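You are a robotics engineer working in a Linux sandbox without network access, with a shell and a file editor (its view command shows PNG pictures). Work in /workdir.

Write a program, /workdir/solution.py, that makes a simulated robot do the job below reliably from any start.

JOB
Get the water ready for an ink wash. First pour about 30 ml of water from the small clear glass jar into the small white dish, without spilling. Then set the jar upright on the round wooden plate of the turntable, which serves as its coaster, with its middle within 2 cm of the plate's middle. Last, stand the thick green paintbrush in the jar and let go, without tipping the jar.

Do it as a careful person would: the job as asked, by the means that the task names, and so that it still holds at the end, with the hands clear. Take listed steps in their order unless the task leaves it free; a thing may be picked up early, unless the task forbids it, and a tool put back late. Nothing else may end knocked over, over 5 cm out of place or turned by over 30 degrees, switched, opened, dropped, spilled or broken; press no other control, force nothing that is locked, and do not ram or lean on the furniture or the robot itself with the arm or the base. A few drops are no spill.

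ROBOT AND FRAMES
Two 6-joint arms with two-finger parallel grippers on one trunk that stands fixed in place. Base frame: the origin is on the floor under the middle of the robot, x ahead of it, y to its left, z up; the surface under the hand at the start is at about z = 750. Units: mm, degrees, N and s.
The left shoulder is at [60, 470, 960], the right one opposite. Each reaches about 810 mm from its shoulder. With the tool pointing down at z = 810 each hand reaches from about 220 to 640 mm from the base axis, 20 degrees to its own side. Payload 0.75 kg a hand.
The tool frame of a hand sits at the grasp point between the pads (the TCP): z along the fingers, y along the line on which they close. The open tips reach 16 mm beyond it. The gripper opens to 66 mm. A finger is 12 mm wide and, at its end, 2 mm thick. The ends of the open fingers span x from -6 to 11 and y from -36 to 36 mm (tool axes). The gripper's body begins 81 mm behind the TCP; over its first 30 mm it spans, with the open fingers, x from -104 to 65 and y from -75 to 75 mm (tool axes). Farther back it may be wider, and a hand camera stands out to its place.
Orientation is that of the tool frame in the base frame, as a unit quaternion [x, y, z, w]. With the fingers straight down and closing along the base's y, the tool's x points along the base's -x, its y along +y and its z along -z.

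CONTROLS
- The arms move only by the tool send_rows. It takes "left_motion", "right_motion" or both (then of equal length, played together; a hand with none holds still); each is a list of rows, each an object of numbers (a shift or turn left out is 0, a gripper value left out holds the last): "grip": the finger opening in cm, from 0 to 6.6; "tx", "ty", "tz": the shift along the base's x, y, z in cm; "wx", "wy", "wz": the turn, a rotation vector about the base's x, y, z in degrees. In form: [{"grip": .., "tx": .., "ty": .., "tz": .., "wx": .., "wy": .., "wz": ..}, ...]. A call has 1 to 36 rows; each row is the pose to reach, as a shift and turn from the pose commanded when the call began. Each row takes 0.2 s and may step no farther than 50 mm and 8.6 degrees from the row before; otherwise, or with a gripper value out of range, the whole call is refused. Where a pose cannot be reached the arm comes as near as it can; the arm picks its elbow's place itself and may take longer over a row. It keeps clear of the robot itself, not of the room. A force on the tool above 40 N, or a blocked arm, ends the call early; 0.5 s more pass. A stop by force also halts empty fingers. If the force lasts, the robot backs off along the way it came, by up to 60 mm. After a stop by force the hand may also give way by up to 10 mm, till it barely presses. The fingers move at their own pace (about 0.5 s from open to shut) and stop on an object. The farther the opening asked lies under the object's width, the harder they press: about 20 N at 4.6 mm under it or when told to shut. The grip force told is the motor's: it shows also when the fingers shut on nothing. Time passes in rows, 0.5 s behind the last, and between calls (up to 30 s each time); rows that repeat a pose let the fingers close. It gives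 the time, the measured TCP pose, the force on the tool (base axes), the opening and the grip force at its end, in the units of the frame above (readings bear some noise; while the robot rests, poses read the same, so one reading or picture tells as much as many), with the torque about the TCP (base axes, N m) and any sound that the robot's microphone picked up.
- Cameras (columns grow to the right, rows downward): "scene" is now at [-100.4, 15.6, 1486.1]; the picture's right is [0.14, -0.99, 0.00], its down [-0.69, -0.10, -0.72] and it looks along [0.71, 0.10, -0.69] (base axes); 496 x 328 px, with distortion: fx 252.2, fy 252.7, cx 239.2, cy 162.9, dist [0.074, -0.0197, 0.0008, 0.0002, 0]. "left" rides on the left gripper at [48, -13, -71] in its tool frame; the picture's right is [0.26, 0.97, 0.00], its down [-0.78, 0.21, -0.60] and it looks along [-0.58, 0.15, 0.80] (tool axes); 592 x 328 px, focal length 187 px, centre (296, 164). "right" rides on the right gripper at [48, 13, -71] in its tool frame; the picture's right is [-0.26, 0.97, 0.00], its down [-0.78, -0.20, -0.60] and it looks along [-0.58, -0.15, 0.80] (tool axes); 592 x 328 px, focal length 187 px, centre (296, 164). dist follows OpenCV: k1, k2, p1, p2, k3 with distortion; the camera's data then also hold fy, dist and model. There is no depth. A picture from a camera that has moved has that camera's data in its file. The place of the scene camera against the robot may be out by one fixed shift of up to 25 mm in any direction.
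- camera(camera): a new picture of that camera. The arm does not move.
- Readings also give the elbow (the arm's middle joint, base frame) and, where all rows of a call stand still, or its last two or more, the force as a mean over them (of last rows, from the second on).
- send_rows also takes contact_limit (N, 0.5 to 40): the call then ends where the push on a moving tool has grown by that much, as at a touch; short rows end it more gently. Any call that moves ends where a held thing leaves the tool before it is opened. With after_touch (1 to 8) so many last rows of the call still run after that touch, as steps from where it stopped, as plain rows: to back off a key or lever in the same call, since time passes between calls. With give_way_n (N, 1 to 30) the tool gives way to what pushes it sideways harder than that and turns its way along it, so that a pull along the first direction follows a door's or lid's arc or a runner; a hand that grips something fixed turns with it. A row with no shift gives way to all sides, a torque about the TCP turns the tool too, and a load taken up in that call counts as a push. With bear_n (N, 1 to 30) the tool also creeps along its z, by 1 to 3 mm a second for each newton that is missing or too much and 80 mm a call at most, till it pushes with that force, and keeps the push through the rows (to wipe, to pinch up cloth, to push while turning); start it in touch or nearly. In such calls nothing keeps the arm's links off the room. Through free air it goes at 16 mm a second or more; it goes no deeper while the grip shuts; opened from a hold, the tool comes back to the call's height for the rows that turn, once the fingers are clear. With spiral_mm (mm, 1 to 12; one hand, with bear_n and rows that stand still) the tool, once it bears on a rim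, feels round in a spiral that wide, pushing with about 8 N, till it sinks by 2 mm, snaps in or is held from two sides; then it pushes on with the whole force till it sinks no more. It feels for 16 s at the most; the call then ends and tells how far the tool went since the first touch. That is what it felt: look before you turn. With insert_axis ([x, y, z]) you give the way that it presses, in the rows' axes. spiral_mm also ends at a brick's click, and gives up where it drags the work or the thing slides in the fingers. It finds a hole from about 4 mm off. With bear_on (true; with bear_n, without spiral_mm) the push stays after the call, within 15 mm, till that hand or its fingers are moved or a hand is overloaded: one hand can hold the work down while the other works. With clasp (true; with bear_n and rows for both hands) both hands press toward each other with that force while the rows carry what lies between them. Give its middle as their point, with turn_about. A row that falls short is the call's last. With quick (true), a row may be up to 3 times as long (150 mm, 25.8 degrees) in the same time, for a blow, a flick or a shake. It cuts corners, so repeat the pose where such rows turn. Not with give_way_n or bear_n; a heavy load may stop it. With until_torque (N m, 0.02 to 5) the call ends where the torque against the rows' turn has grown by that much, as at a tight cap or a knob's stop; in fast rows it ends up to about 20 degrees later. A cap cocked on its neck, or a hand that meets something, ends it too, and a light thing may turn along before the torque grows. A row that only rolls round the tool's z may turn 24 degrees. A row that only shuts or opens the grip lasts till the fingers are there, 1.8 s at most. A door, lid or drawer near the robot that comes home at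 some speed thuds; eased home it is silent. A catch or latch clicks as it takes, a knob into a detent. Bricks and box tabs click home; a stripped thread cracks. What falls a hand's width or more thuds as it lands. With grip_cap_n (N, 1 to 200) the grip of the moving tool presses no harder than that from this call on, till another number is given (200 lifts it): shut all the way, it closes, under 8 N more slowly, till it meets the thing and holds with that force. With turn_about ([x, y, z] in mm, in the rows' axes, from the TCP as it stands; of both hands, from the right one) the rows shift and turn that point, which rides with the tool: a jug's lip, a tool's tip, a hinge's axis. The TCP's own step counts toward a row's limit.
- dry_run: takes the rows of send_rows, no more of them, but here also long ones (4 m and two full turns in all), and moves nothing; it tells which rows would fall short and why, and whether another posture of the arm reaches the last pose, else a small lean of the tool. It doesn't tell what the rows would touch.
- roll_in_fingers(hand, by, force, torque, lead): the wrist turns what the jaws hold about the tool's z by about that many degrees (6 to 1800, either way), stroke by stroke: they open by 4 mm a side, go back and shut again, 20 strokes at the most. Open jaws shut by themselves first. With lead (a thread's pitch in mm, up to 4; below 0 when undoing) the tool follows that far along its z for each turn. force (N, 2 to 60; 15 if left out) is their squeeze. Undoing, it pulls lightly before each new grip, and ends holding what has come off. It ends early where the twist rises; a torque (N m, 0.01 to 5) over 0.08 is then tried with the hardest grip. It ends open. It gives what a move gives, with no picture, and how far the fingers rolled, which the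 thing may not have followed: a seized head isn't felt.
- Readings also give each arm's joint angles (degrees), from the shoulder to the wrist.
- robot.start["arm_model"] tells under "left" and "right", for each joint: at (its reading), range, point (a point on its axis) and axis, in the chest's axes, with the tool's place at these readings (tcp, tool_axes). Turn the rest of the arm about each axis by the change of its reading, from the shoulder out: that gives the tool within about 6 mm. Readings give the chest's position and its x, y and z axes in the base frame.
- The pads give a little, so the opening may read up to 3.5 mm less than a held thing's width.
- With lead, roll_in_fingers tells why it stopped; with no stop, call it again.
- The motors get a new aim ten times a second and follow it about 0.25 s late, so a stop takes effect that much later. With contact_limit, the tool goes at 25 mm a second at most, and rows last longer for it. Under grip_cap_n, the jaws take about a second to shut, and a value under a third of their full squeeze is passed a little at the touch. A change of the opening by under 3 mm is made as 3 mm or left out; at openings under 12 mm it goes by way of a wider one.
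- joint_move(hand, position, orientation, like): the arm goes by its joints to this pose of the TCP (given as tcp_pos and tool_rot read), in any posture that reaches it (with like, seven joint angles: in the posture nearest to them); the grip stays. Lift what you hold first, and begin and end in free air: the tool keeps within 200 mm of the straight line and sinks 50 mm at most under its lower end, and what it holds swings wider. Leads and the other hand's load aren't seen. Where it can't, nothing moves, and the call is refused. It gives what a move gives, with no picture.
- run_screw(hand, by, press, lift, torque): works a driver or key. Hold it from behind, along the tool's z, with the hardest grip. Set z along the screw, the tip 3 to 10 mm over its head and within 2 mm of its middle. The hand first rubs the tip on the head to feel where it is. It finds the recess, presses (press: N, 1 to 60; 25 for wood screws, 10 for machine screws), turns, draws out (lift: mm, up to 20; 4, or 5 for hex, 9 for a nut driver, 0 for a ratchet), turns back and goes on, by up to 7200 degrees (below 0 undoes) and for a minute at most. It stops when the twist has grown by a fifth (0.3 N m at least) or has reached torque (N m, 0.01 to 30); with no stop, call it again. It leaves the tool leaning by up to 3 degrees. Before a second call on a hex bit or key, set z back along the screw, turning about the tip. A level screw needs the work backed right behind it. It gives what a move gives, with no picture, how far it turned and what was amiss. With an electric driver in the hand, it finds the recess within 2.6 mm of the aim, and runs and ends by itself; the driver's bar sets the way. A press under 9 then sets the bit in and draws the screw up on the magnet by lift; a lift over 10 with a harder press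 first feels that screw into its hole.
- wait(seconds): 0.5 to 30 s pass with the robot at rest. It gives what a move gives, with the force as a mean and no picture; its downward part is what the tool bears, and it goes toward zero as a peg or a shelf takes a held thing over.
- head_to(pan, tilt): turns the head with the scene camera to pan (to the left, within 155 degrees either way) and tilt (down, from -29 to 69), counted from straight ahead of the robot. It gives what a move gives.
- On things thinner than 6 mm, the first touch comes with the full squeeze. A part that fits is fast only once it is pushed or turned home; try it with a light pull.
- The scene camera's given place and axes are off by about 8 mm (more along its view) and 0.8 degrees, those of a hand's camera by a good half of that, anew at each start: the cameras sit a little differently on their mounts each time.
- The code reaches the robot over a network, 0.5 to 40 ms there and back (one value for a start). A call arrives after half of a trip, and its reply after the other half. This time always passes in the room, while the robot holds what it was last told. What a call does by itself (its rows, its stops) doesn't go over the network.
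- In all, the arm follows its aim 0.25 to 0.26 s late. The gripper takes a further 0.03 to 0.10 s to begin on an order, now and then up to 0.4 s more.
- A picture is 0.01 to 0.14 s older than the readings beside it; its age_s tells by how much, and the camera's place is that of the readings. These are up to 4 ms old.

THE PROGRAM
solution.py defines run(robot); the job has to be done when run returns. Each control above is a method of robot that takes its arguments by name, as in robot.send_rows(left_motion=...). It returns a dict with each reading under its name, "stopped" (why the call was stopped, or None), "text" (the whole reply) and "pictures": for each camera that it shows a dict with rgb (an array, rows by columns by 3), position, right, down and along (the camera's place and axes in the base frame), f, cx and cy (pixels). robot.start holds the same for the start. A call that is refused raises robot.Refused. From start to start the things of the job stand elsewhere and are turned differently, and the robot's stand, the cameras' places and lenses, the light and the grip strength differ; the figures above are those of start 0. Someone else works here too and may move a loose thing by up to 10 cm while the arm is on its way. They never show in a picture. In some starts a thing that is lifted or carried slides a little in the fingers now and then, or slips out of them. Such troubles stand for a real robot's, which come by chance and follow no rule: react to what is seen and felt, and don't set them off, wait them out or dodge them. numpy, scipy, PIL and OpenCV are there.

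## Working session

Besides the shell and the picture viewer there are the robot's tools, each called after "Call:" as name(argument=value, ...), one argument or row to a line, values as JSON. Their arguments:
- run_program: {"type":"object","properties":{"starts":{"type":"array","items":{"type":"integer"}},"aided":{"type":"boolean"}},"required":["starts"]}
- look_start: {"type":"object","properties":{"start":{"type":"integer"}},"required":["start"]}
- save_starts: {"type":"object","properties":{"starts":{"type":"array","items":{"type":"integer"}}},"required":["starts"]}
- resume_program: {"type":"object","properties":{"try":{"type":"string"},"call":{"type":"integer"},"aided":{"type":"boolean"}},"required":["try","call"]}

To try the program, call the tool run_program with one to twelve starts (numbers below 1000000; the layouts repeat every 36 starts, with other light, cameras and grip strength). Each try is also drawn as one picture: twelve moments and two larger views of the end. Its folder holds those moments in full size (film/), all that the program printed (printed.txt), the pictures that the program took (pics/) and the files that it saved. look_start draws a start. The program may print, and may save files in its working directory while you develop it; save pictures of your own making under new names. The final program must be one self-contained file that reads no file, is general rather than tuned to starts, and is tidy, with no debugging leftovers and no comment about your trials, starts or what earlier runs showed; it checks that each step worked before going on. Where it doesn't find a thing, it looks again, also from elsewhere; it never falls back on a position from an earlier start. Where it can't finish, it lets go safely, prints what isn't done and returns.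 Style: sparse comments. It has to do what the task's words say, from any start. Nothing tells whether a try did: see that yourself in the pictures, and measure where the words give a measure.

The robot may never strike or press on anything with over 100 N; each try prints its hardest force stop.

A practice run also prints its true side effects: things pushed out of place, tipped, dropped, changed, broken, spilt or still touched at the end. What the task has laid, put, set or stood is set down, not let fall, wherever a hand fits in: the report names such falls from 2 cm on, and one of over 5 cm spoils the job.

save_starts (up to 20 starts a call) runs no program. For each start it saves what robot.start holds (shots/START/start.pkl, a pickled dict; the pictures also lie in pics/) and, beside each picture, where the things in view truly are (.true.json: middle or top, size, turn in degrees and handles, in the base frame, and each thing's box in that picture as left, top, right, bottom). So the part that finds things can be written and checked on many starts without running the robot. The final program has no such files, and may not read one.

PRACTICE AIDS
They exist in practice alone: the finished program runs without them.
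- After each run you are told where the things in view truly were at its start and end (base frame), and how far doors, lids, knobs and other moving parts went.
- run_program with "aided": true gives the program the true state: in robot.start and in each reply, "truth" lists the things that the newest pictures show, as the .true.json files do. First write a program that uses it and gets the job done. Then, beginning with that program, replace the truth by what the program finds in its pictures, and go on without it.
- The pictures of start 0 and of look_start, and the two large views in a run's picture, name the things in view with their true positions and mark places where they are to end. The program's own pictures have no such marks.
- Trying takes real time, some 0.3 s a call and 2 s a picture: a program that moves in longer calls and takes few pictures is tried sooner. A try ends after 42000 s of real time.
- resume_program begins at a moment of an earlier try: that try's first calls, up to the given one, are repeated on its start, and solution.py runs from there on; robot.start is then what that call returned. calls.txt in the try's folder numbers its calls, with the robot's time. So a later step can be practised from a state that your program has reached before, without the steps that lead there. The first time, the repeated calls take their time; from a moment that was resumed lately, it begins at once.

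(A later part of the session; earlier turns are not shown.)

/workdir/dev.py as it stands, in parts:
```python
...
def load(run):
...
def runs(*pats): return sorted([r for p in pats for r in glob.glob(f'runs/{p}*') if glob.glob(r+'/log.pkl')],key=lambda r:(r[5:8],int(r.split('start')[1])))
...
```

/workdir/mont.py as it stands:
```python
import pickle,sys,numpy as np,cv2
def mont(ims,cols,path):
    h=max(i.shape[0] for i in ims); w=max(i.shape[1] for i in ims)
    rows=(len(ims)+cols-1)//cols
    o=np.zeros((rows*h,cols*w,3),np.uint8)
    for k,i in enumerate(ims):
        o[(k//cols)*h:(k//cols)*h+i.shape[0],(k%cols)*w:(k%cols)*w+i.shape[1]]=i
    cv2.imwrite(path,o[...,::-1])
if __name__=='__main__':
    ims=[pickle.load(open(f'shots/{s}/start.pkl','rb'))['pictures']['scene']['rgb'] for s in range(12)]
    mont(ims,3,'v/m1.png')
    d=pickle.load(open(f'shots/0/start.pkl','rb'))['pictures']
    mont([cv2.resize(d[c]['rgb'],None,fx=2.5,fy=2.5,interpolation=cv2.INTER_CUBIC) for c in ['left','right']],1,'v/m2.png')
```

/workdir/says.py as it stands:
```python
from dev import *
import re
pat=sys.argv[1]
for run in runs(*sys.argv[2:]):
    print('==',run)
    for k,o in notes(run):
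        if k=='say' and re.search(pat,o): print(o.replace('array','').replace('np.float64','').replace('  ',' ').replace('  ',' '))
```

Call:
run_program(
  starts=[1,2,7,18,3,10],
  aided=true,
)

```text
start 1: the program ran to its end; ended at 532 s after 384 calls; force stops 0; side effects: none; picture: runs/077_start1/film.png
truly, at the start (base frame, mm): water jar middle [373.0, 127.0, 794.0], turned 153.0 degrees; mixing dish middle [558.0, 302.0, 765.0], turned -18.0 degrees; turntable top [470.0, -100.0, 795.0], turned -90.0 degrees; ink brush middle [470.0, -250.0, 756.0], turned -90.0 degrees; turntable plate middle [470.0, -100.0, 788.0], turned to -0.0 degrees (shut 0.0, open 360.0)
truly, at the end (base frame, mm): water jar middle [474.0, -103.0, 839.0], turned 144.0 degrees; mixing dish middle [558.0, 302.0, 765.0], turned -18.0 degrees; turntable top [470.0, -100.0, 795.0], turned -98.0 degrees; ink brush middle [483.0, -86.0, 880.0], turned -53.0 degrees
truly, parts that move: turntable plate turns from 0 (shut) to 360 (open) degrees: -0 at the start, -8.4 to 9.7 on the way, -8.1 at the end
   TXT 123 ['heard: thud']
drop u=0.70 125 brush [173. -11. 756.] yaw 144.0 tilt 92 tt [ 470. -100.] -8.4 jar [ 4. -3.]
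   TXT 185 ['heard: thud']
drop u=0.86 187 brush [201. -20. 759.] yaw 146.0 tilt 87 tt [ 470. -100.] -8.3 jar [ 4. -3.]
   TXT 250 ['heard: thud']
drop u=0.35 252 brush [155. -92. 757.] yaw -12.0 tilt 92 tt [ 470. -100.] -8.1 jar [ 4. -3.]
   STOP 319 stopped in row 6 (right hand): the held thing left the tool; the commanded pose is now the measured one
recover 319 ['place_brush', 'go']
end 384 brush [ 13.  14. 880.] yaw -53.0 tilt 32 tt [ 470. -100.] -8.1 jar [ 4. -3.]

start 2: the program ran to its end; ended at 466 s after 350 calls; force stops 0; side effects: none; picture: runs/077_start2/film.png
truly, at the start (base frame, mm): water jar middle [408.0, 38.0, 794.0], turned 32.0 degrees; mixing dish middle [510.0, 286.0, 765.0], turned -79.0 degrees; turntable top [470.0, -100.0, 795.0], turned -90.0 degrees; ink brush middle [470.0, -250.0, 756.0], turned -90.0 degrees; turntable plate middle [470.0, -100.0, 788.0], turned to -0.0 degrees (shut 0.0, open 360.0)
truly, at the end (base frame, mm): water jar middle [471.0, -100.0, 839.0], turned 22.0 degrees; mixing dish middle [510.0, 286.0, 765.0], turned -79.0 degrees; turntable top [470.0, -100.0, 795.0], turned -84.0 degrees; ink brush middle [480.0, -84.0, 880.0], turned 145.0 degrees
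truly, parts that move: turntable plate turns from 0 (shut) to 360 (open) degrees: -0 at the start, -0 to 6.7 on the way, 5.8 at the end
   TXT 83 ['heard: thud']
drop u=0.41 85 brush [119. -49. 756.] yaw -19.0 tilt 92 tt [ 470. -100.] 3.0 jar [1. 0.]
   TXT 163 ['heard: thud']
drop u=0.41 165 brush [ 89. -43. 801.] yaw 163.0 tilt 92 tt [ 470. -100.] 3.3 jar [1. 0.]
recover 186 ['take_brush', 'shift_brush', 'pinch_brush', 'touch_down']
   TXT 248 ['heard: thud']
drop u=0.29 251 brush [  53. -117.  756.] yaw 128.0 tilt 92 tt [ 470. -100.] 5.8 jar [1. 0.]
end 350 brush [ 10.  16. 880.] yaw 145.0 tilt 31 tt [ 470. -100.] 5.8 jar [1. 0.]

start 7: the program ran to its end; ended at 547 s after 401 calls; force stops 0; side effects: none; picture: runs/077_start7/film.png
truly, at the start (base frame, mm): water jar middle [518.0, 61.0, 794.0], turned 0.0 degrees; mixing dish middle [576.0, 248.0, 765.0], turned -97.0 degrees; turntable top [520.0, -100.0, 795.0], turned -90.0 degrees; ink brush middle [520.0, -250.0, 756.0], turned -90.0 degrees; turntable plate middle [520.0, -100.0, 788.0], turned to -0.0 degrees (shut 0.0, open 360.0)
truly, at the end (base frame, mm): water jar middle [526.0, -100.0, 839.0], turned -55.0 degrees; mixing dish middle [576.0, 248.0, 765.0], turned -97.0 degrees; turntable top [520.0, -100.0, 795.0], turned -131.0 degrees; ink brush middle [518.0, -121.0, 890.0], turned 21.0 degrees
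truly, parts that move: turntable plate turns from 0 (shut) to 360 (open) degrees: -0 at the start, -45 to 14.3 on the way, -40.7 at the end
   STOP 109 stopped in row 16 (right hand): the held thing left the tool; the commanded pose is now the measured one
recover 109 ['go']
   TXT 142 ['heard: thud']
drop u=0.41 144 brush [ 71. -14. 801.] yaw -12.0 tilt 92 tt [ 520. -100.] -6.3 jar [6. 2.]
recover 186 ['take_brush', 'shift_brush', 'go']
recover 240 ['take_brush', 'shift_brush', 'go']
   TXT 314 ['heard: thud']
drop u=0.53 316 brush [ 76.   4. 801.] yaw -22.0 tilt 92 tt [ 520. -100.] 14.3 jar [6. 3.]
recover 333 ['take_brush', 'shift_brush', 'pinch_brush']
   TXT 392 ['heard: thud']
drop u=0.90 394 brush [ -2. -21. 890.] yaw 21.0 tilt 16 tt [ 520. -100.] -40.7 jar [6. 0.]
end 401 brush [ -2. -21. 890.] yaw 21.0 tilt 16 tt [ 520. -100.] -40.7 jar [6. 0.]

start 18: the program ran to its end; ended at 219 s after 160 calls; force stops 0; side effects: none; picture: runs/077_start18/film.png
truly, at the start (base frame, mm): water jar middle [519.0, 156.0, 794.0], turned -64.0 degrees; mixing dish middle [534.0, 320.0, 765.0], turned 173.0 degrees; turntable top [520.0, -50.0, 795.0], turned -90.0 degrees; ink brush middle [520.0, -200.0, 756.0], turned -90.0 degrees; turntable plate middle [520.0, -50.0, 788.0], turned to -0.0 degrees (shut 0.0, open 360.0)
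truly, at the end (base frame, mm): water jar middle [520.0, -51.0, 839.0], turned -87.0 degrees; mixing dish middle [534.0, 320.0, 765.0], turned 173.0 degrees; turntable top [520.0, -50.0, 795.0], turned -86.0 degrees; ink brush middle [598.0, -140.0, 756.0], turned 105.0 degrees; turntable plate middle [520.0, -50.0, 788.0], turned to 3.9 degrees (shut 0.0, open 360.0); ruler middle [810.0, -205.0, 751.0], turned 2.0 degrees; dip pen middle [815.0, -77.0, 754.0], turned 95.0 degrees; graphite pencil middle [816.0, -23.0, 754.0], turned -2.0 degrees; ink brush middle [825.0, -134.0, 754.0], turned -95.0 degrees
truly, parts that move: turntable plate turns from 0 (shut) to 360 (open) degrees: -0 at the start, -0 to 5.5 on the way, 3.9 at the end
   STOP 114 stopped in row 11 (right hand): the held thing left the tool; the commanded pose is now the measured one
recover 114 ['go']
recover 128 ['take_brush', 'shift_brush', 'pinch_brush']
recover 143 ['take_brush', 'shift_brush', 'pinch_brush']
recover 156 ['take_brush', 'shift_brush', 'pinch_brush']
FAILED things kept slipping or moving
end 160 brush [ 78. -90. 756.] yaw 105.0 tilt 92 tt [520. -50.] 3.9 jar [ 0. -1.]

start 3: the program ran to its end; ended at 344 s after 249 calls; force stops 0; side effects: none; picture: runs/077_start3/film.png
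truly, at the start (base frame, mm): water jar middle [337.0, 164.0, 794.0], turned 26.0 degrees; mixing dish middle [511.0, 272.0, 765.0], turned -147.0 degrees; turntable top [420.0, -50.0, 795.0], turned -90.0 degrees; ink brush middle [420.0, -200.0, 756.0], turned -90.0 degrees; turntable plate middle [420.0, -50.0, 788.0], turned to -0.0 degrees (shut 0.0, open 360.0)
truly, at the end (base frame, mm): water jar middle [417.0, -51.0, 839.0], turned 22.0 degrees; mixing dish middle [511.0, 272.0, 765.0], turned -147.0 degrees; turntable top [420.0, -50.0, 795.0], turned -88.0 degrees; ink brush middle [486.0, -106.0, 801.0], turned 180.0 degrees
truly, parts that move: turntable plate turns from 0 (shut) to 360 (open) degrees: -0 at the start, -0.8 to 2.3 on the way, 2.3 at the end; dimmer dial turns from 0 (shut) to 240 (open) degrees: 0 at the start, 0 to 0 on the way, 0 at the end
   TXT 80 ['heard: thud']
drop u=0.78 82 brush [145. -35. 756.] yaw -172.0 tilt 92 tt [420. -50.] 2.2 jar [-3. -1.]
   TXT 145 ['heard: thud']
drop u=0.89 147 brush [ 66. -56. 801.] yaw 180.0 tilt 92 tt [420. -50.] 2.3 jar [-3. -1.]
recover 170 ['take_brush', 'shift_brush', 'pinch_brush', 'touch_down']
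recover 196 ['take_brush', 'shift_brush', 'pinch_brush', 'touch_down']
recover 221 ['take_brush', 'shift_brush', 'pinch_brush', 'touch_down']
recover 245 ['take_brush', 'shift_brush', 'pinch_brush', 'touch_down']
FAILED things kept slipping or moving
end 249 brush [ 66. -56. 801.] yaw 180.0 tilt 92 tt [420. -50.] 2.3 jar [-3. -1.]

start 10: the program ran to its end; ended at 306 s after 233 calls; force stops 14, the hardest at 40 N; side effects: none; picture: runs/077_start10/film.png
truly, at the start (base frame, mm): water jar middle [492.0, 65.0, 794.0], turned 95.0 degrees; mixing dish middle [506.0, 271.0, 765.0], turned -126.0 degrees; turntable top [470.0, -150.0, 795.0], turned -90.0 degrees; ink brush middle [470.0, -300.0, 756.0], turned -90.0 degrees; turntable plate middle [470.0, -150.0, 788.0], turned to -0.0 degrees (shut 0.0, open 360.0)
truly, at the end (base frame, mm): water jar middle [469.0, -151.0, 839.0], turned 85.0 degrees; mixing dish middle [506.0, 271.0, 765.0], turned -126.0 degrees; turntable top [470.0, -150.0, 795.0], turned -92.0 degrees; ink brush middle [628.0, -166.0, 756.0], turned 154.0 degrees; turntable plate middle [470.0, -150.0, 788.0], turned to -2.0 degrees (shut 0.0, open 360.0)
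truly, parts that move: turntable plate turns from 0 (shut) to 360 (open) degrees: -0 at the start, -3.3 to -0 on the way, -2 at the end
161 stopped in row 1 (right hand): the force on the tool passed its limit at 40 N (the readings are from after the stop); the commanded pose is now the measured one
recover 163 ['take_brush', 'shift_brush', 'go']
   STOP 168 stopped in row 11 (right hand): the force on the tool passed its limit at 40 N (the readings are from after the stop); the commanded pose is now the measured one
   STOP 170 stopped in row 4 (right hand): the force on the tool passed its limit at 40 N (the readings are from after the stop); the commanded pose is now the measured one
   STOP 172 stopped in row 3 (right hand): the force on the tool passed its limit at 40 N (the readings are from after the stop); the commanded pose is now the measured one
   STOP 174 stopped in row 3 (right hand): the force on the tool passed its limit at 40 N (the readings are from after the stop); the commanded pose is now the measured one
   STOP 177 stopped in row 4 (right hand): the force on the tool passed its limit at 40 N (the readings are from after the stop); the commanded pose is now the measured one
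   STOP 178 stopped in row 3 (right hand): the force on the tool passed its limit at 40 N (the readings are from after the stop); the commanded pose is now the measured one
   STOP 180 stopped in row 3 (right hand): the force on the tool passed its limit at 40 N (the readings are from after the stop); the commanded pose is now the measured one
recover 182 ['take_brush', 'shift_brush', 'go']
   STOP 195 stopped in row 2 (right hand): the force on the tool passed its limit at 40 N (the readings are from after the stop); the commanded pose is now the measured one
   STOP 197 stopped in row 3 (right hand): the force on the tool passed its limit at 40 N (the readings are from after the stop); the commanded pose is now the measured one
   STOP 199 stopped in row 2 (right hand): the force on the tool passed its limit at 40 N (the readings are from after the stop); the commanded pose is now the measured one
recover 199 ['take_brush', 'shift_brush', 'go']
   STOP 202 stopped in row 2 (right hand): the force on the tool passed its limit at 40 N (the readings are from after the stop); the commanded pose is now the measured one
   STOP 227 stopped in row 6 (right hand): the held thing left the tool; the commanded pose is now the measured one
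recover 227 ['take_brush', 'shift_brush', 'go']
FAILED things kept slipping or moving
end 233 brush [158. -16. 756.] yaw 154.0 tilt 92 tt [ 470. -150.] -2.0 jar [-1. -1.]
```

```bash
cd /workdir && python3 says.py 'brush|shift|aside|down|ease|RECOVER' 077_start18 077_start10 | cut -c1-200 | tail -120; cat runs/077_start10/printed.txt | head -30 | cut -c1-150
```

```text
[51] down [ 5.3 -2. 2.6] 5.20
[87] down [-0.9 -0.6 3.6] 5.11
[97] brush [ 473.9 -297.2 757. ] [57.1 -4.7 0. ] [ 40 170] 750.00 172.70 [470.0, -300.0, 756.0]
[99] brush [ 471.9 -296.2 757. ] [57.1 -4.5 0. ] [ 40 170] 750.00 153.64 [470.0, -300.0, 756.0]
[101] brush [ 471.7 -297.1 757. ] [57.2 -4.1 0. ] [ 40 170] 750.00 151.18 [470.0, -300.0, 756.0]
[101] ease 12.60 [-0. -0. 0.]
[106] aside -0.31 [57.2 -4.1 0. ] [-3.2 -1.5 -2.2]
[113] down [ 3.1 3.2 -2.3] 5.85
[117] RECOVER [' File "solution.py", line 676, in go', ' raise Lost'] ['attempt', 'drop', 'go']
[122] brush [ 479.7 -303. 801. ] [57.2 2.8 0. ] [ 31. 131.] 750.00 175.35 [484.0, -300.0, 756.0]
[122] brush [ 487.3 -297.4 757. ] [57.2 2.7 0. ] [ 40 170] 750.00 174.87 [484.0, -300.0, 756.0]
[124] brush [ 485.3 -293.8 801. ] [57.2 2.7 0. ] [ 34. 128.] 750.00 157.01 [484.0, -300.0, 756.0]
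[124] brush [ 486.4 -296.7 757. ] [57.2 2.6 0. ] [ 40 170] 750.00 156.49 [484.0, -300.0, 756.0]
[126] brush [ 483. -293.1 801. ] [57.2 2.7 0. ] [ 38. 124.] 750.00 152.76 [484.0, -300.0, 756.0]
[126] brush [ 486.4 -297.1 757. ] [57.2 2.7 0. ] [ 40 170] 750.00 152.37 [484.0, -300.0, 756.0]
[126] ease 12.99 [ 0. -0. 0.]
[131] aside -0.21 [57.2 2.8 0. ] [-3.2 0. -1.5]
[139] down [ 3.8 2.7 -1.8] 5.34
[149] brush [ 581.6 -164.8 801. ] [27.1 50.5 0. ] [ 84. 106.] 750.00 82.66 [612.0, -163.0, 756.0]
[149] brush [ 627.4 -132.4 757. ] [27.1 50.5 0. ] [ 79. 111.] 750.00 83.59 [612.0, -163.0, 756.0]
[151] brush [ 609. -154.5 801. ] [29.6 49.1 0. ] [ 34. 128.] 750.00 120.23 [612.0, -163.0, 756.0]
[151] brush [ 615.6 -155.8 757. ] [29.6 49.1 0. ] [ 40 170] 750.00 121.07 [612.0, -163.0, 756.0]
[153] brush [ 610. -156.6 801. ] [29.7 49. 0. ] [ 33. 129.] 750.00 124.10 [612.0, -163.0, 756.0]
[153] brush [ 616. -156. 757.] [29.7 49. 0. ] [ 40 170] 750.00 125.03 [612.0, -163.0, 756.0]
[155] brush [ 608.7 -156. 801. ] [29.7 49. 0. ] [ 35. 127.] 750.00 119.86 [612.0, -163.0, 756.0]
[155] brush [ 615.6 -156. 757. ] [29.7 49. 0. ] [ 40 170] 750.00 120.52 [612.0, -163.0, 756.0]
[155] ease -86.74 [ 0. -0. 0.]
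[155] shift 0.14 3.20 [ 626. -138.8 766.6] [ 11. 18.2 -53.2] [ 491.6 -301.1 766.6]
[159] aside 0.04 [29.8 48.9 0. ] [ -6. -3.9 109. ]
[160] down [-15.2 -14.1 129.6] 0
[163] RECOVER [' File "solution.py", line 676, in go', ' raise Lost'] ['attempt', 'drop', 'take_brush', 'shift_brush', 'go']
[167] brush [ 594.3 -140.4 801. ] [28.7 49.6 0. ] [ 62. 128.] 750.00 93.12 [612.0, -163.0, 756.0]
[167] brush [ 610.9 -157. 757. ] [28.7 49.6 0. ] [ 40 170] 750.00 97.32 [612.0, -163.0, 756.0]
[169] brush [ 598.5 -151.7 801. ] [29.4 49.2 0. ] [ 61. 129.] 750.00 97.34 [612.0, -163.0, 756.0]
[169] brush [ 612.2 -157.1 757. ] [29.4 49.2 0. ] [ 40 170] 750.00 98.55 [612.0, -163.0, 756.0]
[171] brush [ 600.9 -152.6 801. ] [29.5 49.1 0. ] [ 61. 129.] 750.00 101.76 [612.0, -163.0, 756.0]
[171] brush [ 624.4 -138.8 757. ] [29.5 49.1 0. ] [ 48. 142.] 750.00 102.17 [612.0, -163.0, 756.0]
[173] brush [ 596.2 -156.8 801. ] [29.3 49.2 0. ] [ 36. 126.] 750.00 100.45 [612.0, -163.0, 756.0]
[173] brush [ 608.6 -158.9 757. ] [29.4 49.2 0. ] [ 40 170] 750.00 101.59 [612.0, -163.0, 756.0]
[175] brush [ 604.5 -154.5 801. ] [29.6 49.1 0. ] [ 34. 128.] 750.00 111.64 [612.0, -163.0, 756.0]
[175] brush [ 613.9 -156.6 757. ] [29.6 49. 0. ] [ 40 170] 750.00 112.68 [612.0, -163.0, 756.0]
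[175] ease -84.96 [ 0. -0. 0.]
[175] shift -0.43 3.20 [ 624.3 -139.4 766.6] [ 11. 18.2 -53.2] [ 491.6 -301.1 766.6]
[179] aside 0.17 [29.8 48.9 0. ] [-55.1 -33.9 97.7]
[180] down [-63.8 -45. 108.1] 0
[182] RECOVER [' File "solution.py", line 676, in go', ' raise Lost'] ['attempt', 'drop', 'take_brush', 'shift_brush', 'go']
[186] brush [ 584.3 -160.2 801. ] [27.5 50.3 0. ] [ 82. 108.] 750.00 81.49 [612.0, -163.0, 756.0]
[186] brush [ 630. -127.9 757. ] [27.5 50.3 0. ] [ 75. 115.] 750.00 82.56 [612.0, -163.0, 756.0]
[188] brush [ 603. -157.7 801. ] [29.5 49.1 0. ] [ 36. 126.] 750.00 118.46 [612.0, -163.0, 756.0]
[188] brush [ 608.9 -159. 757. ] [29.5 49.1 0. ] [ 40 170] 750.00 120.13 [612.0, -163.0, 756.0]
[190] brush [ 610.6 -156.5 801. ] [29.7 49. 0. ] [ 33. 129.] 750.00 126.70 [612.0, -163.0, 756.0]
[190] brush [ 615.3 -156.1 757. ] [29.7 49. 0. ] [ 40 170] 750.00 127.79 [612.0, -163.0, 756.0]
[192] brush [ 608. -156.6 801. ] [29.5 49.1 0. ] [ 36. 126.] 750.00 118.54 [612.0, -163.0, 756.0]
[192] brush [ 615.5 -156.4 757. ] [29.5 49.1 0. ] [ 40 170] 750.00 119.16 [612.0, -163.0, 756.0]
[192] ease -86.51 [ 0. -0. 0.]
[192] shift 0.27 3.20 [ 625.9 -139.1 766.6] [ 11. 18.2 -53.2] [ 491.6 -301.1 766.6]
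[196] aside 0.10 [29.8 49. 0. ] [-10.3 -4.1 108.3]
[197] down [-16.4 -12.4 129.9] 0
[199] RECOVER [' File "solution.py", line 676, in go', ' raise Lost'] ['attempt', 'drop', 'take_brush', 'shift_brush', 'go']
[203] brush [ 607.6 -161.1 801. ] [29.6 49.1 0. ] [ 40 170] 750.00 140.93 [612.0, -163.0, 756.0]
[203] brush [ 615.1 -155.7 757. ] [29.6 49.1 0. ] [ 40 170] 750.00 136.22 [612.0, -163.0, 756.0]
[205] brush [ 586.2 -175.3 801. ] [29.5 49.1 0. ] [ 70. 120.] 750.00 114.48 [612.0, -163.0, 756.0]
[205] brush [ 590.6 -170.3 757. ] [29.5 49.1 0. ] [ 40 170] 750.00 117.50 [612.0, -163.0, 756.0]
[207] brush [ 608.7 -155.9 801. ] [29.7 49. 0. ] [ 32. 130.] 750.00 123.21 [612.0, -163.0, 756.0]
[207] brush [ 614.8 -156. 757. ] [29.6 49.1 0. ] [ 40 170] 750.00 124.44 [612.0, -163.0, 756.0]
[209] brush [ 610.3 -156.5 801. ] [29.7 49. 0. ] [ 33. 129.] 750.00 126.25 [612.0, -163.0, 756.0]
[209] brush [ 615.4 -156.4 757. ] [29.7 49. 0. ] [ 40 170] 750.00 127.46 [612.0, -163.0, 756.0]
[211] brush [ 608.7 -156.6 801. ] [29.6 49.1 0. ] [ 36. 126.] 750.00 119.95 [612.0, -163.0, 756.0]
[211] brush [ 615.8 -156. 757. ] [29.6 49.1 0. ] [ 40 170] 750.00 120.62 [612.0, -163.0, 756.0]
[211] ease -86.90 [ 0. -0. 0.]
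[211] shift -0.05 3.20 [ 626.2 -138.8 766.6] [ 11. 18.2 -53.2] [ 491.6 -301.1 766.6]
[215] aside -0.41 [29.5 49.1 0. ] [-4.2 -4.1 3.5]
[224] down [ -2.2 -11.7 5.8] 14.92
[227] RECOVER [' File "solution.py", line 676, in go', ' raise Lost'] ['attempt', 'drop', 'take_brush', 'shift_brush', 'go']
== runs/077_start18
[47] down [ 0.1 -4.9 0.3] 5.28
[82] down [-0.6 2.2 -0.8] 7.75
[92] brush [ 488.2 -198.5 801. ] [57.3 -1.2 0. ] [ 40 170] 750.00 175.23 [520.0, -200.0, 756.0]
[92] brush [ 504.1 -187.4 757. ] [57.3 -1.2 0. ] [ 40 170] 750.00 174.37 [520.0, -200.0, 756.0]
[94] brush [ 506.1 -185.8 757. ] [57.3 -0.6 0. ] [ 40 170] 750.00 155.24 [520.0, -200.0, 756.0]
[96] brush [ 508.1 -187.4 757. ] [57.3 -0.6 0. ] [ 40 170] 750.00 149.36 [520.0, -200.0, 756.0]
[96] ease 9.76 [-0. -0. 0.]
[99] aside -3.72 [57.3 -1. 0. ] [-0.9 -1.1 -0.4]
[102] aside -0.12 [57.3 -1.1 0. ] [ 0.1 -1.2 -1. ]
[111] down [ 6.2 1.7 -4. ] 4.44
[114] RECOVER [' File "solution.py", line 676, in go', ' raise Lost'] ['attempt', 'drop', 'go']
[118] brush [ 561.3 -141.3 801. ] [55.4 14.6 0. ] [ 31. 131.] 750.00 123.48 [598.0, -140.0, 756.0]
[118] brush [ 577.1 -124.7 757. ] [55.4 14.6 0. ] [ 40 170] 750.00 125.50 [598.0, -140.0, 756.0]
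[120] brush [ 594.3 -118.2 801. ] [55. 16. 0.] [ 73. 117.] 750.00 103.87 [598.0, -140.0, 756.0]
[120] brush [ 619.6 -113.7 757. ] [55. 16. 0.] [ 64. 126.] 750.00 104.55 [598.0, -140.0, 756.0]
[122] brush [ 592.7 -123.9 801. ] [55.1 15.9 0. ] [ 70. 120.] 750.00 111.24 [598.0, -140.0, 756.0]
[122] brush [ 617.6 -117.1 757. ] [55.1 15.9 0. ] [ 59. 131.] 750.00 111.90 [598.0, -140.0, 756.0]
[124] brush [ 590.7 -125.6 801. ] [55.1 15.9 0. ] [ 73. 117.] 750.00 107.42 [598.0, -140.0, 756.0]
[124] brush [ 618.1 -118.8 757. ] [55. 16. 0.] [ 59. 131.] 750.00 107.82 [598.0, -140.0, 756.0]
[124] ease -94.16 [ 1.1 -4. 0. ]
[124] shift 7.36 7.88 [ 624.2 -122.9 770.3] [ 14.3 23.1 -50.5] [ 512.7 -199.8 770.3]
[128] RECOVER [' File "solution.py", line 1166, in pinch_brush', ' raise Lost'] ['attempt', 'drop', 'take_brush', 'shift_brush', 'pinch_brush']
[131] brush [ 597.4 -100.2 801. ] [54.8 16.8 0. ] [ 85. 105.] 750.00 70.84 [598.0, -140.0, 756.0]
[131] brush [ 636. -100.6 757. ] [54.8 16.9 0. ] [ 78. 112.] 750.00 71.27 [598.0, -140.0, 756.0]
[133] brush [ 591.1 -120.7 801. ] [54.9 16.3 0. ] [ 75. 115.] 750.00 100.74 [598.0, -140.0, 756.0]
[133] brush [ 619. -116.2 757. ] [54.9 16.3 0. ] [ 65. 125.] 750.00 101.24 [598.0, -140.0, 756.0]
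[135] brush [ 591.2 -126.3 801. ] [55. 16.2 0. ] [ 39. 123.] 750.00 115.17 [598.0, -140.0, 756.0]
[135] brush [ 600.9 -122.3 757. ] [55. 16.1 0. ] [ 40 170] 750.00 118.60 [598.0, -140.0, 756.0]
[137] brush [ 594.6 -123.4 801. ] [55. 16.2 0. ] [ 71. 119.] 750.00 110.28 [598.0, -140.0, 756.0]
[137] brush [ 618.1 -118.3 757. ] [54.9 16.3 0. ] [ 59. 131.] 750.00 110.84 [598.0, -140.0, 756.0]
[137] ease -94.53 [ 1.1 -3.9 0. ]
[137] shift 7.01 7.88 [ 624.2 -122.4 770.3] [ 14.2 23.2 -50.5] [ 512.6 -199.8 770.3]
[141] aside 3.43 [55.1 15.6 0. ] [-72.3 -37.4 103.8]
[143] RECOVER [' File "solution.py", line 1166, in pinch_brush', ' raise Lost'] ['attempt', 'drop', 'take_brush', 'shift_brush', 'pinch_brush']
[146] brush [ 594.3 -104.5 801. ] [54.7 16.9 0. ] [ 82. 108.] 750.00 77.89 [598.0, -140.0, 756.0]
[146] brush [ 630.8 -102.8 757. ] [54.8 16.9 0. ] [ 75. 115.] 750.00 78.35 [598.0, -140.0, 756.0]
[148] brush [ 590.9 -123.1 801. ] [55. 16.2 0. ] [ 70. 120.] 750.00 109.43 [598.0, -140.0, 756.0]
[148] brush [ 615.9 -116.1 757. ] [55. 16.2 0. ] [ 58. 132.] 750.00 110.00 [598.0, -140.0, 756.0]
[150] brush [ 591.5 -123.5 801. ] [54.9 16.3 0. ] [ 70. 120.] 750.00 110.15 [598.0, -140.0, 756.0]
[150] brush [ 616.4 -116.8 757. ] [55. 16.1 0. ] [ 59. 131.] 750.00 110.84 [598.0, -140.0, 756.0]
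[152] brush [ 594.4 -124.4 801. ] [55. 16.2 0. ] [ 69. 121.] 750.00 113.36 [598.0, -140.0, 756.0]
[152] brush [ 616.1 -119.1 757. ] [55. 16.1 0. ] [ 58. 132.] 750.00 114.06 [598.0, -140.0, 756.0]
[152] ease -92.30 [ 1.1 -3.9 0. ]
[152] shift 6.03 7.88 [ 622.5 -123.2 770.3] [ 14.3 23.1 -50.5] [ 512.9 -199.8 770.3]
[156] RECOVER [' File "solution.py", line 1166, in pinch_brush', ' raise Lost'] ['attempt', 'drop', 'take_brush', 'shift_brush', 'pinch_brush']
   STOP 117 stopped in row 6 (right hand): the held thing left the tool; the commanded pose is now the measured one
recover 117 ['go']
   TXT 145 ['heard: thud']
drop u=0.74 147 brush [142. -13. 756.] yaw -33.0 tilt 92 tt [ 470. -150.] -3.0 jar [-1. -1.]
   STOP 158 stopped in row 4 (right hand): the force on the tool passed its limit at 40 N (the readings are from after the stop); the commanded pose i
   STOP 160 stopped in row 2 (right hand): the force on the tool passed its limit at 40 N (the readings are from after the stop); the commanded pose i
   STOP 161 stopped in row 1 (right hand): the force on the tool passed its limit at 40 N (the readings are from after the stop); the commanded pose i
recover 163 ['take_brush', 'shift_brush', 'go']
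   STOP 168 stopped in row 11 (right hand): the force on the tool passed its limit at 40 N (the readings are from after the stop); the commanded pose 
   STOP 170 stopped in row 4 (right hand): the force on the tool passed its limit at 40 N (the readings are from after the stop); the commanded pose i
   STOP 172 stopped in row 3 (right hand): the force on the tool passed its limit at 40 N (the readings are from after the stop); the commanded pose i
   STOP 174 stopped in row 3 (right hand): the force on the tool passed its limit at 40 N (the readings are from after the stop); the commanded pose i
   STOP 177 stopped in row 4 (right hand): the force on the tool passed its limit at 40 N (the readings are from after the stop); the commanded pose i
   STOP 178 stopped in row 3 (right hand): the force on the tool passed its limit at 40 N (the readings are from after the stop); the commanded pose i
   STOP 180 stopped in row 3 (right hand): the force on the tool passed its limit at 40 N (the readings are from after the stop); the commanded pose i
recover 182 ['take_brush', 'shift_brush', 'go']
   STOP 195 stopped in row 2 (right hand): the force on the tool passed its limit at 40 N (the readings are from after the stop); the commanded pose i
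   STOP 197 stopped in row 3 (right hand): the force on the tool passed its limit at 40 N (the readings are from after the stop); the commanded pose i
   STOP 199 stopped in row 2 (right hand): the force on the tool passed its limit at 40 N (the readings are from after the stop); the commanded pose i
recover 199 ['take_brush', 'shift_brush', 'go']
   STOP 202 stopped in row 2 (right hand): the force on the tool passed its limit at 40 N (the readings are from after the stop); the commanded pose i
   STOP 227 stopped in row 6 (right hand): the held thing left the tool; the commanded pose is now the measured one
recover 227 ['take_brush', 'shift_brush', 'go']
FAILED things kept slipping or moving
end 233 brush [158. -16. 756.] yaw 154.0 tilt 92 tt [ 470. -150.] -2.0 jar [-1. -1.]
```

```bash
cd /workdir && cat p/a_arm.py && cat p/z_spy.py
```

```text
"""Pour water from the jar into the dish, set the jar on the turntable, stand the brush in it.

Lengths are in mm, angles in degrees, volumes in ml.
"""
from collections import namedtuple
from itertools import product

import cv2
import numpy as np
from scipy.optimize import least_squares
from scipy.spatial.transform import Rotation

UP = np.array([0.0, 0.0, 1.0])
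TABLE = 750.0


class Failed(Exception):
    pass


def vec(*values):
    return np.array(values, float)


def norm(v):
    return float(np.linalg.norm(v))


def unit(v):
    return np.asarray(v, float) / norm(v)


def flat(v):
    return vec(v[0], v[1], 0)


def sin(angle):
    return np.sin(np.radians(angle))


def cos(angle):
    return np.cos(np.radians(angle))


def turn(rotvec):
    return Rotation.from_rotvec(np.radians(rotvec)).as_matrix()


def rotvec(matrix):
    return np.degrees(Rotation.from_matrix(matrix).as_rotvec())


def swing(a, b):
    """Rotation vector of the shortest turn from direction a to direction b."""
    axis = np.cross(a, b)
    return axis / (norm(axis) + 1e-12) * np.degrees(np.arctan2(norm(axis), a @ b))


def axes(z, x):
    z = unit(z)
    x = unit(x - z * (x @ z))
    return np.stack([x, np.cross(z, x), z], 1)


def leaning(out, lean):
    """Tool axes for fingers that point down and, by `lean`, toward `out`."""
    return axes(out * sin(lean) - UP * cos(lean), -out)


class Arm:
    JOINTS = [0, 1, 3, 4, 5, 6]
    # How far friction holds each joint behind its command.
    LAG = vec(0.15, 1.25, 0.6, 0.25, 0.25, 0.25)

    def __init__(self, robot, name, readings):
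        self.robot, self.name, self.readings = robot, name, readings
        self.side = 1 if name == "left" else -1
        model, chest = robot.start["arm_model"][name], vec(*robot.start["chest position"])
        self.zero, self.limits, points, spins = (
            np.array(model[key], float)[self.JOINTS] for key in ("at", "range", "point", "axis"))
        self.points = points + chest
        self.spins = spins / np.linalg.norm(spins, axis=1)[:, None]
        self.tool = model["tcp"] + chest, turn(rotvec(np.transpose(model["tool_axes"])))
        self.shoulder = chest + vec(60, 470 * self.side, 0)
        self.heading = np.zeros(6)
        self.mounts = []
        # What the camera has shown of the readings' errors: in each joint, and in height besides.
        self.offsets, self.doubt, self.lift = np.zeros(6), np.diag(vec(0, 1, 1, 3, 2, 2) ** 2), np.zeros(3)

    def read(self, key):
        return np.array(self.readings[f"{self.name}_{key}"], float)

    def joints(self):
        return self.read("joint angles")[self.JOINTS] + self.offsets

    def pose(self):
        (p0, R0, _, _), (p, R, _, _) = self.forward(self.joints() - self.offsets), self.forward(self.joints())
        tool = Rotation.from_quat(self.read("tool_rot")).as_matrix()
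        return self.read("tcp_pos") + p - p0 + self.lift, R @ R0.T @ tool

    def level(self, sight, top):
        """Learn from this sight of a level circle at height `top`. Gives its centre."""
        before, (_, _, points, spins) = self.pose(), self.forward(self.joints())
        effect = np.c_[spins[:, :2], np.radians(np.cross(spins, sight.centre - points)[:, 2])].T
        miss = np.r_[swing(sight.normal, UP)[:2], top - (sight.centre - self.lift)[2]]
        gain = self.doubt @ effect.T @ np.linalg.inv(effect @ self.doubt @ effect.T + np.diag(vec(0.7, 0.7, 4) ** 2))
        self.offsets = self.offsets + gain @ miss
        self.doubt = self.doubt - gain @ effect @ self.doubt + np.diag(vec(0, 0.05, 0.05, 0.1, 0.1, 0.1) ** 2)
        p, R = self.pose()
        centre = p + R @ before[1].T @ (sight.centre - before[0])
        self.lift = self.lift + UP * (top - centre[2])
        return vec(*centre[:2], top)

    def width(self):
        return float(self.read("gripper_width"))

    def forward(self, joints):
        R, t, points, spins = np.eye(3), np.zeros(3), [], []
        for point, spin, step in zip(self.points, self.spins, turn(self.spins * (joints - self.zero)[:, None])):
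            points.append(R @ point + t)
            spins.append(R @ spin)
            R, t = R @ step, t + R @ (point - step @ point)
        return R @ self.tool[0] + t, R @ self.tool[1], np.array(points), np.array(spins)

    def inverse(self, p, R, joints=None):
        joints, p = self.joints() if joints is None else joints, p - self.lift
        for _ in range(80):
            at, S, points, spins = self.forward(joints)
            miss = np.r_[p - at, 200 * np.radians(rotvec(R @ S.T))]
            if norm(miss) < 0.05:
                break
            J = np.r_[np.cross(spins, at - points).T, 200 * spins.T]
            step = np.degrees(J.T @ np.linalg.solve(J @ J.T + 25 * np.eye(6), miss))
            joints = np.clip(joints + step * min(1, 15 / np.abs(step).max()), *self.limits.T)
        return joints

    def reaches(self, p, R, stretch=568):
        return norm(p - 200 * R[:, 2] - self.shoulder) < stretch

    def downward(self):
        """Straight down or, at full stretch, the way that the shoulder alone swings the hand."""
        p, R = self.pose()
        _, _, points, spins = self.forward(self.joints())
        way = np.cross(spins[1], p - self.lift - 200 * R[:, 2] - points[1])
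        return -UP if self.reaches(p, R) else -way / way[2]

    def follow(self, poses, grip=None):
        """Play the poses, one a row, with each joint led by its lag. True if nothing stopped it."""
        joints = rest = self.inverse(*self.pose())
        p0, R0 = self.forward(joints - self.offsets + self.heading * self.LAG)[:2]
        rows = [np.zeros(6)]
        for p, R in poses:
            joints = self.inverse(p, R, joints)
            moves = np.abs(joints - rest) > 0.08
            self.heading = np.where(moves, np.sign(joints - rest), self.heading)
            rest = np.where(moves, joints, rest)
            p, R = self.forward(joints - self.offsets + self.heading * self.LAG)[:2]
            row = np.r_[p - p0, rotvec(R @ R0.T)]
            size = max(norm(row[:3] - rows[-1][:3]) / 48, norm(rotvec(turn(row[3:]) @ turn(-rows[-1][3:]))) / 8.3)
            rows += list(np.linspace(rows[-1], row, int(size) + 2)[1:])
        motion = [dict(zip(("tx", "ty", "tz", "wx", "wy", "wz"), map(float, row / vec(10, 10, 10, 1, 1, 1))))
                  for row in rows[1:]]
        if grip is not None:
            motion[0]["grip"] = grip / 10
        reply = self.robot.send_rows(**{f"{self.name}_motion": motion})
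        self.readings.update(reply)
        if reply["stopped"]:
            self.heading = np.zeros(6)
        return not reply["stopped"]

    def move(self, p=None, R=None, grip=None, step=35, spin=6, hold=0):
        """Go along a straight line, by `step` mm and `spin` degrees a row, and stay for `hold` rows."""
        p0, R0 = self.pose()
        p, R = p0 if p is None else p, R0 if R is None else R
        twist = rotvec(R @ R0.T)
        count = int(max(norm(p - p0) / step, norm(twist) / spin)) + 1
        parts = np.r_[np.arange(1, count + 1) / count, np.ones(hold)]
        poses = [(p0 + part * (p - p0), turn(part * twist) @ R0) for part in parts]
        return all(self.follow(poses[i:i + 24], grip) for i in range(0, len(poses), 24))

    def settle(self, p, R, within=2.0, **options):
        """Move, and make up for what the soft joints have missed. At full stretch that would only make them hunt."""
        for _ in range(3):
            if not self.move(p, R, **options):
                return False
            if norm(self.pose()[0] - p) < within or not self.reaches(*self.pose()):
                break
        return True

    def outward(self, point):
        return unit(flat(point - self.shoulder))

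    def viewpoint(self, point, distance, lean=15, yaw=0):
        """A pose that shows the point in the part of the picture which the fingers leave free."""
        for lean in range(lean, 76, 5):
            R = turn(yaw * UP) @ leaning(self.outward(point), lean)
            p = point - R @ (vec(48, -13 * self.side, -71) + distance * unit([-0.22, 0.05 * self.side, 1]))
            if self.reaches(p, R):
                break
        return p, R

    def picture(self):
        return self.robot.camera(camera=self.name)["pictures"][self.name]["rgb"]


import pickle as _pickle, traceback as _tb
np.set_printoptions(precision=1,suppress=True,linewidth=200)
class Spy:
    def __init__(s,r):
        s._r=r; s.start=dict(r.start); s.Refused=r.Refused; s.log=[('start',{},r.start)]; s.truth={}; s._t(r.start); s.tag=''; s.n=0
        if 'arm_model' not in s.start:
            s.start['arm_model']=MODEL0['arm_model']; s.start['chest position']=MODEL0['chest position']
    def _t(s,o):
        t=o.get('truth')
        if t:
            if isinstance(t,dict): t=t.get('things',t)
            for x in t:
                if x['name']=='ink brush' and x['size'][0]<12: continue
                s.truth[x['name']]=x
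    def __getattr__(s,n):
        f=getattr(s._r,n)
        def g(**k):
            o=f(**k); s.n+=1; s.log.append((n,dict(k,tag=s.where(),bias=s.bias(k.get('camera'))),o)); s._t(o)
            if o.get('stopped'): print('   STOP',s.n,o['stopped'])
            ex=[x for x in o['text'].split('\n') if not x.startswith(('left','right','chest','head','time','stops so','stopped'))]
            if ex and n!='camera': print('   TXT',s.n,ex)
            return o
        return g
    def where(s):
        import sys
        f=sys._getframe(2); o=[]
        while f and f.f_code.co_name!='run':
            if f.f_code.co_name not in('picture','__init__','g','follow','move','<genexpr>','settle'): o.append(f.f_code.co_name)
            f=f.f_back
        return '<'.join(o[:2])
    def bias(s,c):
        a=_ARMS.get(c); return a and (a.offsets.copy(),a.lift.copy())
    def note(s,k,v): s.log.append(('note',{'tag':k},v))
_ARMS={}
_ai=Arm.__init__
def _init(a,*x): _ai(a,*x); _ARMS[a.name]=a; globals()['SPY']=a.robot
Arm.__init__=_init
def say(*a):
    import sys
    t=' '.join(f'{x:.2f}' if isinstance(x,float) else str(x) for x in a)
    SPY.log.append(('note',{'tag':'say'},f'[{sum(n!="note" for n,_,_ in SPY.log)-1}] '+t))
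_run=run
def run(robot):
    s=Spy(robot)
    try: _run(s)
    except Exception: _tb.print_exc(file=__import__('sys').stdout)
    finally: _pickle.dump(s.log,open('log.pkl','wb'))
```

```bash
cd /workdir && cat > t105.py <<'E'
from dev import *
np.set_printoptions(precision=0,suppress=True,linewidth=200)
run,a,b=runs(sys.argv[1])[0],int(sys.argv[2]),int(sys.argv[3])
L=pickle.load(open(f'{run}/log.pkl','rb')); n=-1
for k,kw,o in L:
    if k=='note': continue
    n+=1
    if a<=n<=b and k!='camera':
        rows=kw.get('right_motion') or kw.get('left_motion')
        print(n,kw['tag'][:24],len(rows),np.array(o['right_tcp_pos']),np.array(o['right_joint angles']),'F',np.array(o['right_contact_force']),'elb',np.array(o['right_elbow']),'w',o['right_gripper_width'],(o['stopped'] or '')[:40])
E
python3 t105.py 077_start10 154 182; python3 t105.py 077_start18 123 143
```

```text
154 approach_brush<take_brus 3 [ 590. -190.  866.] [ 28.  62.   0.  25.  -1.  91. -27.] F [-9. -6.  3.] elb [ 318. -331. 1049.] w 43.7 
156 shift_brush<take_brush 3 [ 582. -192.  944.] [ 28.  60.   0.  13.  -1. 103. -27.] F [-3. -2. -0.] elb [ 315. -332. 1057.] w 43.7 
157 pinch_brush<shift_brush 3 [ 618. -157.  922.] [ 26.  66.   0.   7.   9.  91. -28.] F [8. 5. 7.] elb [ 328. -337. 1025.] w 26.7 
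158 pinch_brush<shift_brush 9 [ 616. -157.  897.] [ 26.  68.   0.   8.  10.  91. -28.] F [8. 3. 0.] elb [ 329. -337. 1016.] w 26.7 stopped in row 4 (right hand): the force
160 touch_down<pinch_brush 3 [ 611. -159.  896.] [ 26.  68.   0.   8.  10.  92. -28.] F [18.  8.  8.] elb [ 329. -337. 1016.] w 26.7 stopped in row 2 (right hand): the force
161 pinch_brush<shift_brush 5 [ 608. -161.  895.] [ 26.  68.   0.   8.  10.  93. -28.] F [12.  6.  5.] elb [ 329. -337. 1016.] w 0.0 stopped in row 1 (right hand): the force
162 pinch_brush<shift_brush 5 [ 608. -161.  895.] [ 26.  68.   0.   8.  10.  93. -28.] F [4. 3. 3.] elb [ 329. -337. 1016.] w 0.0 
163 go<shift_brush 2 [ 607. -161.  908.] [ 26.  67.   0.   8.  10.  94. -28.] F [ 4.  2. -0.] elb [ 328. -337. 1024.] w 0.0 
164 release<free_hands 3 [ 608. -161.  912.] [ 26.  67.   0.   8.  10.  94. -28.] F [6. 3. 2.] elb [ 328. -337. 1025.] w 27.9 
165 release<free_hands 8 [ 596. -181.  968.] [ 25.  60.   0.  11.  10.  99. -28.] F [ 0.  1. -6.] elb [ 322. -348. 1060.] w 27.9 
166 search_brush<approach_br 21 [ 473. -156.  926.] [ 30.  64.   0.  14.  22. 123.  58.] F [-7. -4.  2.] elb [ 315. -320. 1038.] w 66.0 
168 approach_brush<take_brus 14 [ 523. -202.  898.] [ 29.  68.   0.   7.   3. 121.   1.] F [31. 17.  8.] elb [ 323. -324. 1015.] w 44.0 stopped in row 11 (right hand): the forc
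170 approach_brush<take_brus 6 [ 536. -200.  894.] [ 29.  68.   0.   8.   1. 117.  -7.] F [2. 1. 2.] elb [ 323. -324. 1016.] w 44.0 stopped in row 4 (right hand): the force
172 approach_brush<take_brus 4 [ 548. -197.  877.] [ 29.  69.   0.   9.  -0. 113. -12.] F [-5. -4. -9.] elb [ 323. -322. 1010.] w 44.0 stopped in row 3 (right hand): the force
174 approach_brush<take_brus 3 [ 557. -201.  891.] [ 29.  68.   0.   7.  -1. 112. -19.] F [28. 16. 11.] elb [ 324. -325. 1015.] w 44.0 stopped in row 3 (right hand): the force
176 shift_brush<take_brush 2 [ 550. -205.  924.] [ 29.  64.   0.   9.  -1. 114. -19.] F [ -3.  -2. -10.] elb [ 320. -328. 1037.] w 44.0 
177 pinch_brush<shift_brush 5 [ 573. -185.  899.] [ 28.  67.   0.   8.   4. 106. -22.] F [17.  8.  4.] elb [ 325. -330. 1020.] w 27.0 stopped in row 4 (right hand): the force
178 pinch_brush<shift_brush 9 [ 565. -187.  888.] [ 28.  68.   0.   8.   4. 108. -22.] F [-6. -3. -4.] elb [ 326. -329. 1015.] w 27.0 stopped in row 3 (right hand): the force
180 touch_down<pinch_brush 3 [ 560. -191.  876.] [ 28.  69.   0.   9.   4. 108. -22.] F [-5. -4. -6.] elb [ 327. -329. 1011.] w 27.0 stopped in row 3 (right hand): the force
181 pinch_brush<shift_brush 5 [ 560. -190.  867.] [ 28.  69.   0.  10.   4. 108. -22.] F [-3. -2. -8.] elb [ 327. -329. 1010.] w 0.0 
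182 go<shift_brush 2 [ 561. -190.  889.] [ 28.  67.   0.  10.   4. 108. -22.] F [-1. -1. -6.] elb [ 325. -330. 1022.] w 0.0 
123 approach_brush<take_brus 2 [ 579. -148.  853.] [33. 64.  0. 24. -4. 88. 20.] F [16. 10.  2.] elb [ 307. -309. 1040.] w 44.1 
125 shift_brush<take_brush 3 [ 566. -157.  930.] [ 33.  62.   0.  13.  -4. 102.  19.] F [ 0.  2. -8.] elb [ 305. -311. 1049.] w 44.1 
126 pinch_brush<shift_brush 5 [ 629. -138.  956.] [27. 66.  0.  2. 10. 88. 19.] F [15.  8. 10.] elb [ 326. -333. 1025.] w 26.9 
127 pinch_brush<shift_brush 12 [ 549. -179.  891.] [ 27.  72.   0.   2.  12. 113.  27.] F [14.  7.  7.] elb [ 331. -333.  999.] w 26.9 
129 free_hands<attempt 4 [ 546. -181.  892.] [ 26.  72.   0.   2.  13. 114.  27.] F [12.  6.  6.] elb [ 332. -335.  999.] w 26.9 
130 search_brush<approach_br 8 [ 448. -119.  905.] [ 37.  71.   0.   2.  17. 127.  56.] F [19. 17.  8.] elb [ 302. -287. 1000.] w 66.1 
132 approach_brush<take_brus 7 [ 562. -149.  891.] [ 37.  71.   0.   2. -13. 106.  21.] F [12. 10.  8.] elb [ 303. -289.  999.] w 44.1 
134 approach_brush<take_brus 2 [ 569. -153.  886.] [ 32.  72.   0.   1.   0. 104.  18.] F [3. 2. 5.] elb [ 318. -310.  998.] w 44.1 
136 approach_brush<take_brus 2 [ 579. -142.  888.] [ 33.  72.   0.   2.  -3. 100.  19.] F [6. 3. 5.] elb [ 313. -303.  998.] w 44.1 
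138 shift_brush<take_brush 2 [ 580. -142.  888.] [ 34.  72.   0.   2.  -4. 100.  19.] F [5. 3. 5.] elb [ 313. -303.  998.] w 44.1 
139 pinch_brush<shift_brush 4 [ 569. -166.  892.] [ 26.  72.   0.   1.  15. 106.  21.] F [-9. -4. -0.] elb [ 333. -336.  997.] w 26.9 
140 pinch_brush<shift_brush 8 [ 555. -176.  895.] [ 25.  72.   0.   1.  19. 111.  25.] F [-9. -3. -1.] elb [ 336. -344.  997.] w 26.9 
142 pinch_brush<shift_brush 9 [ 516. -200.  896.] [ 27.  72.   0.   1.  11. 125.  33.] F [2. 0. 1.] elb [ 330. -331.  997.] w 26.9 
```

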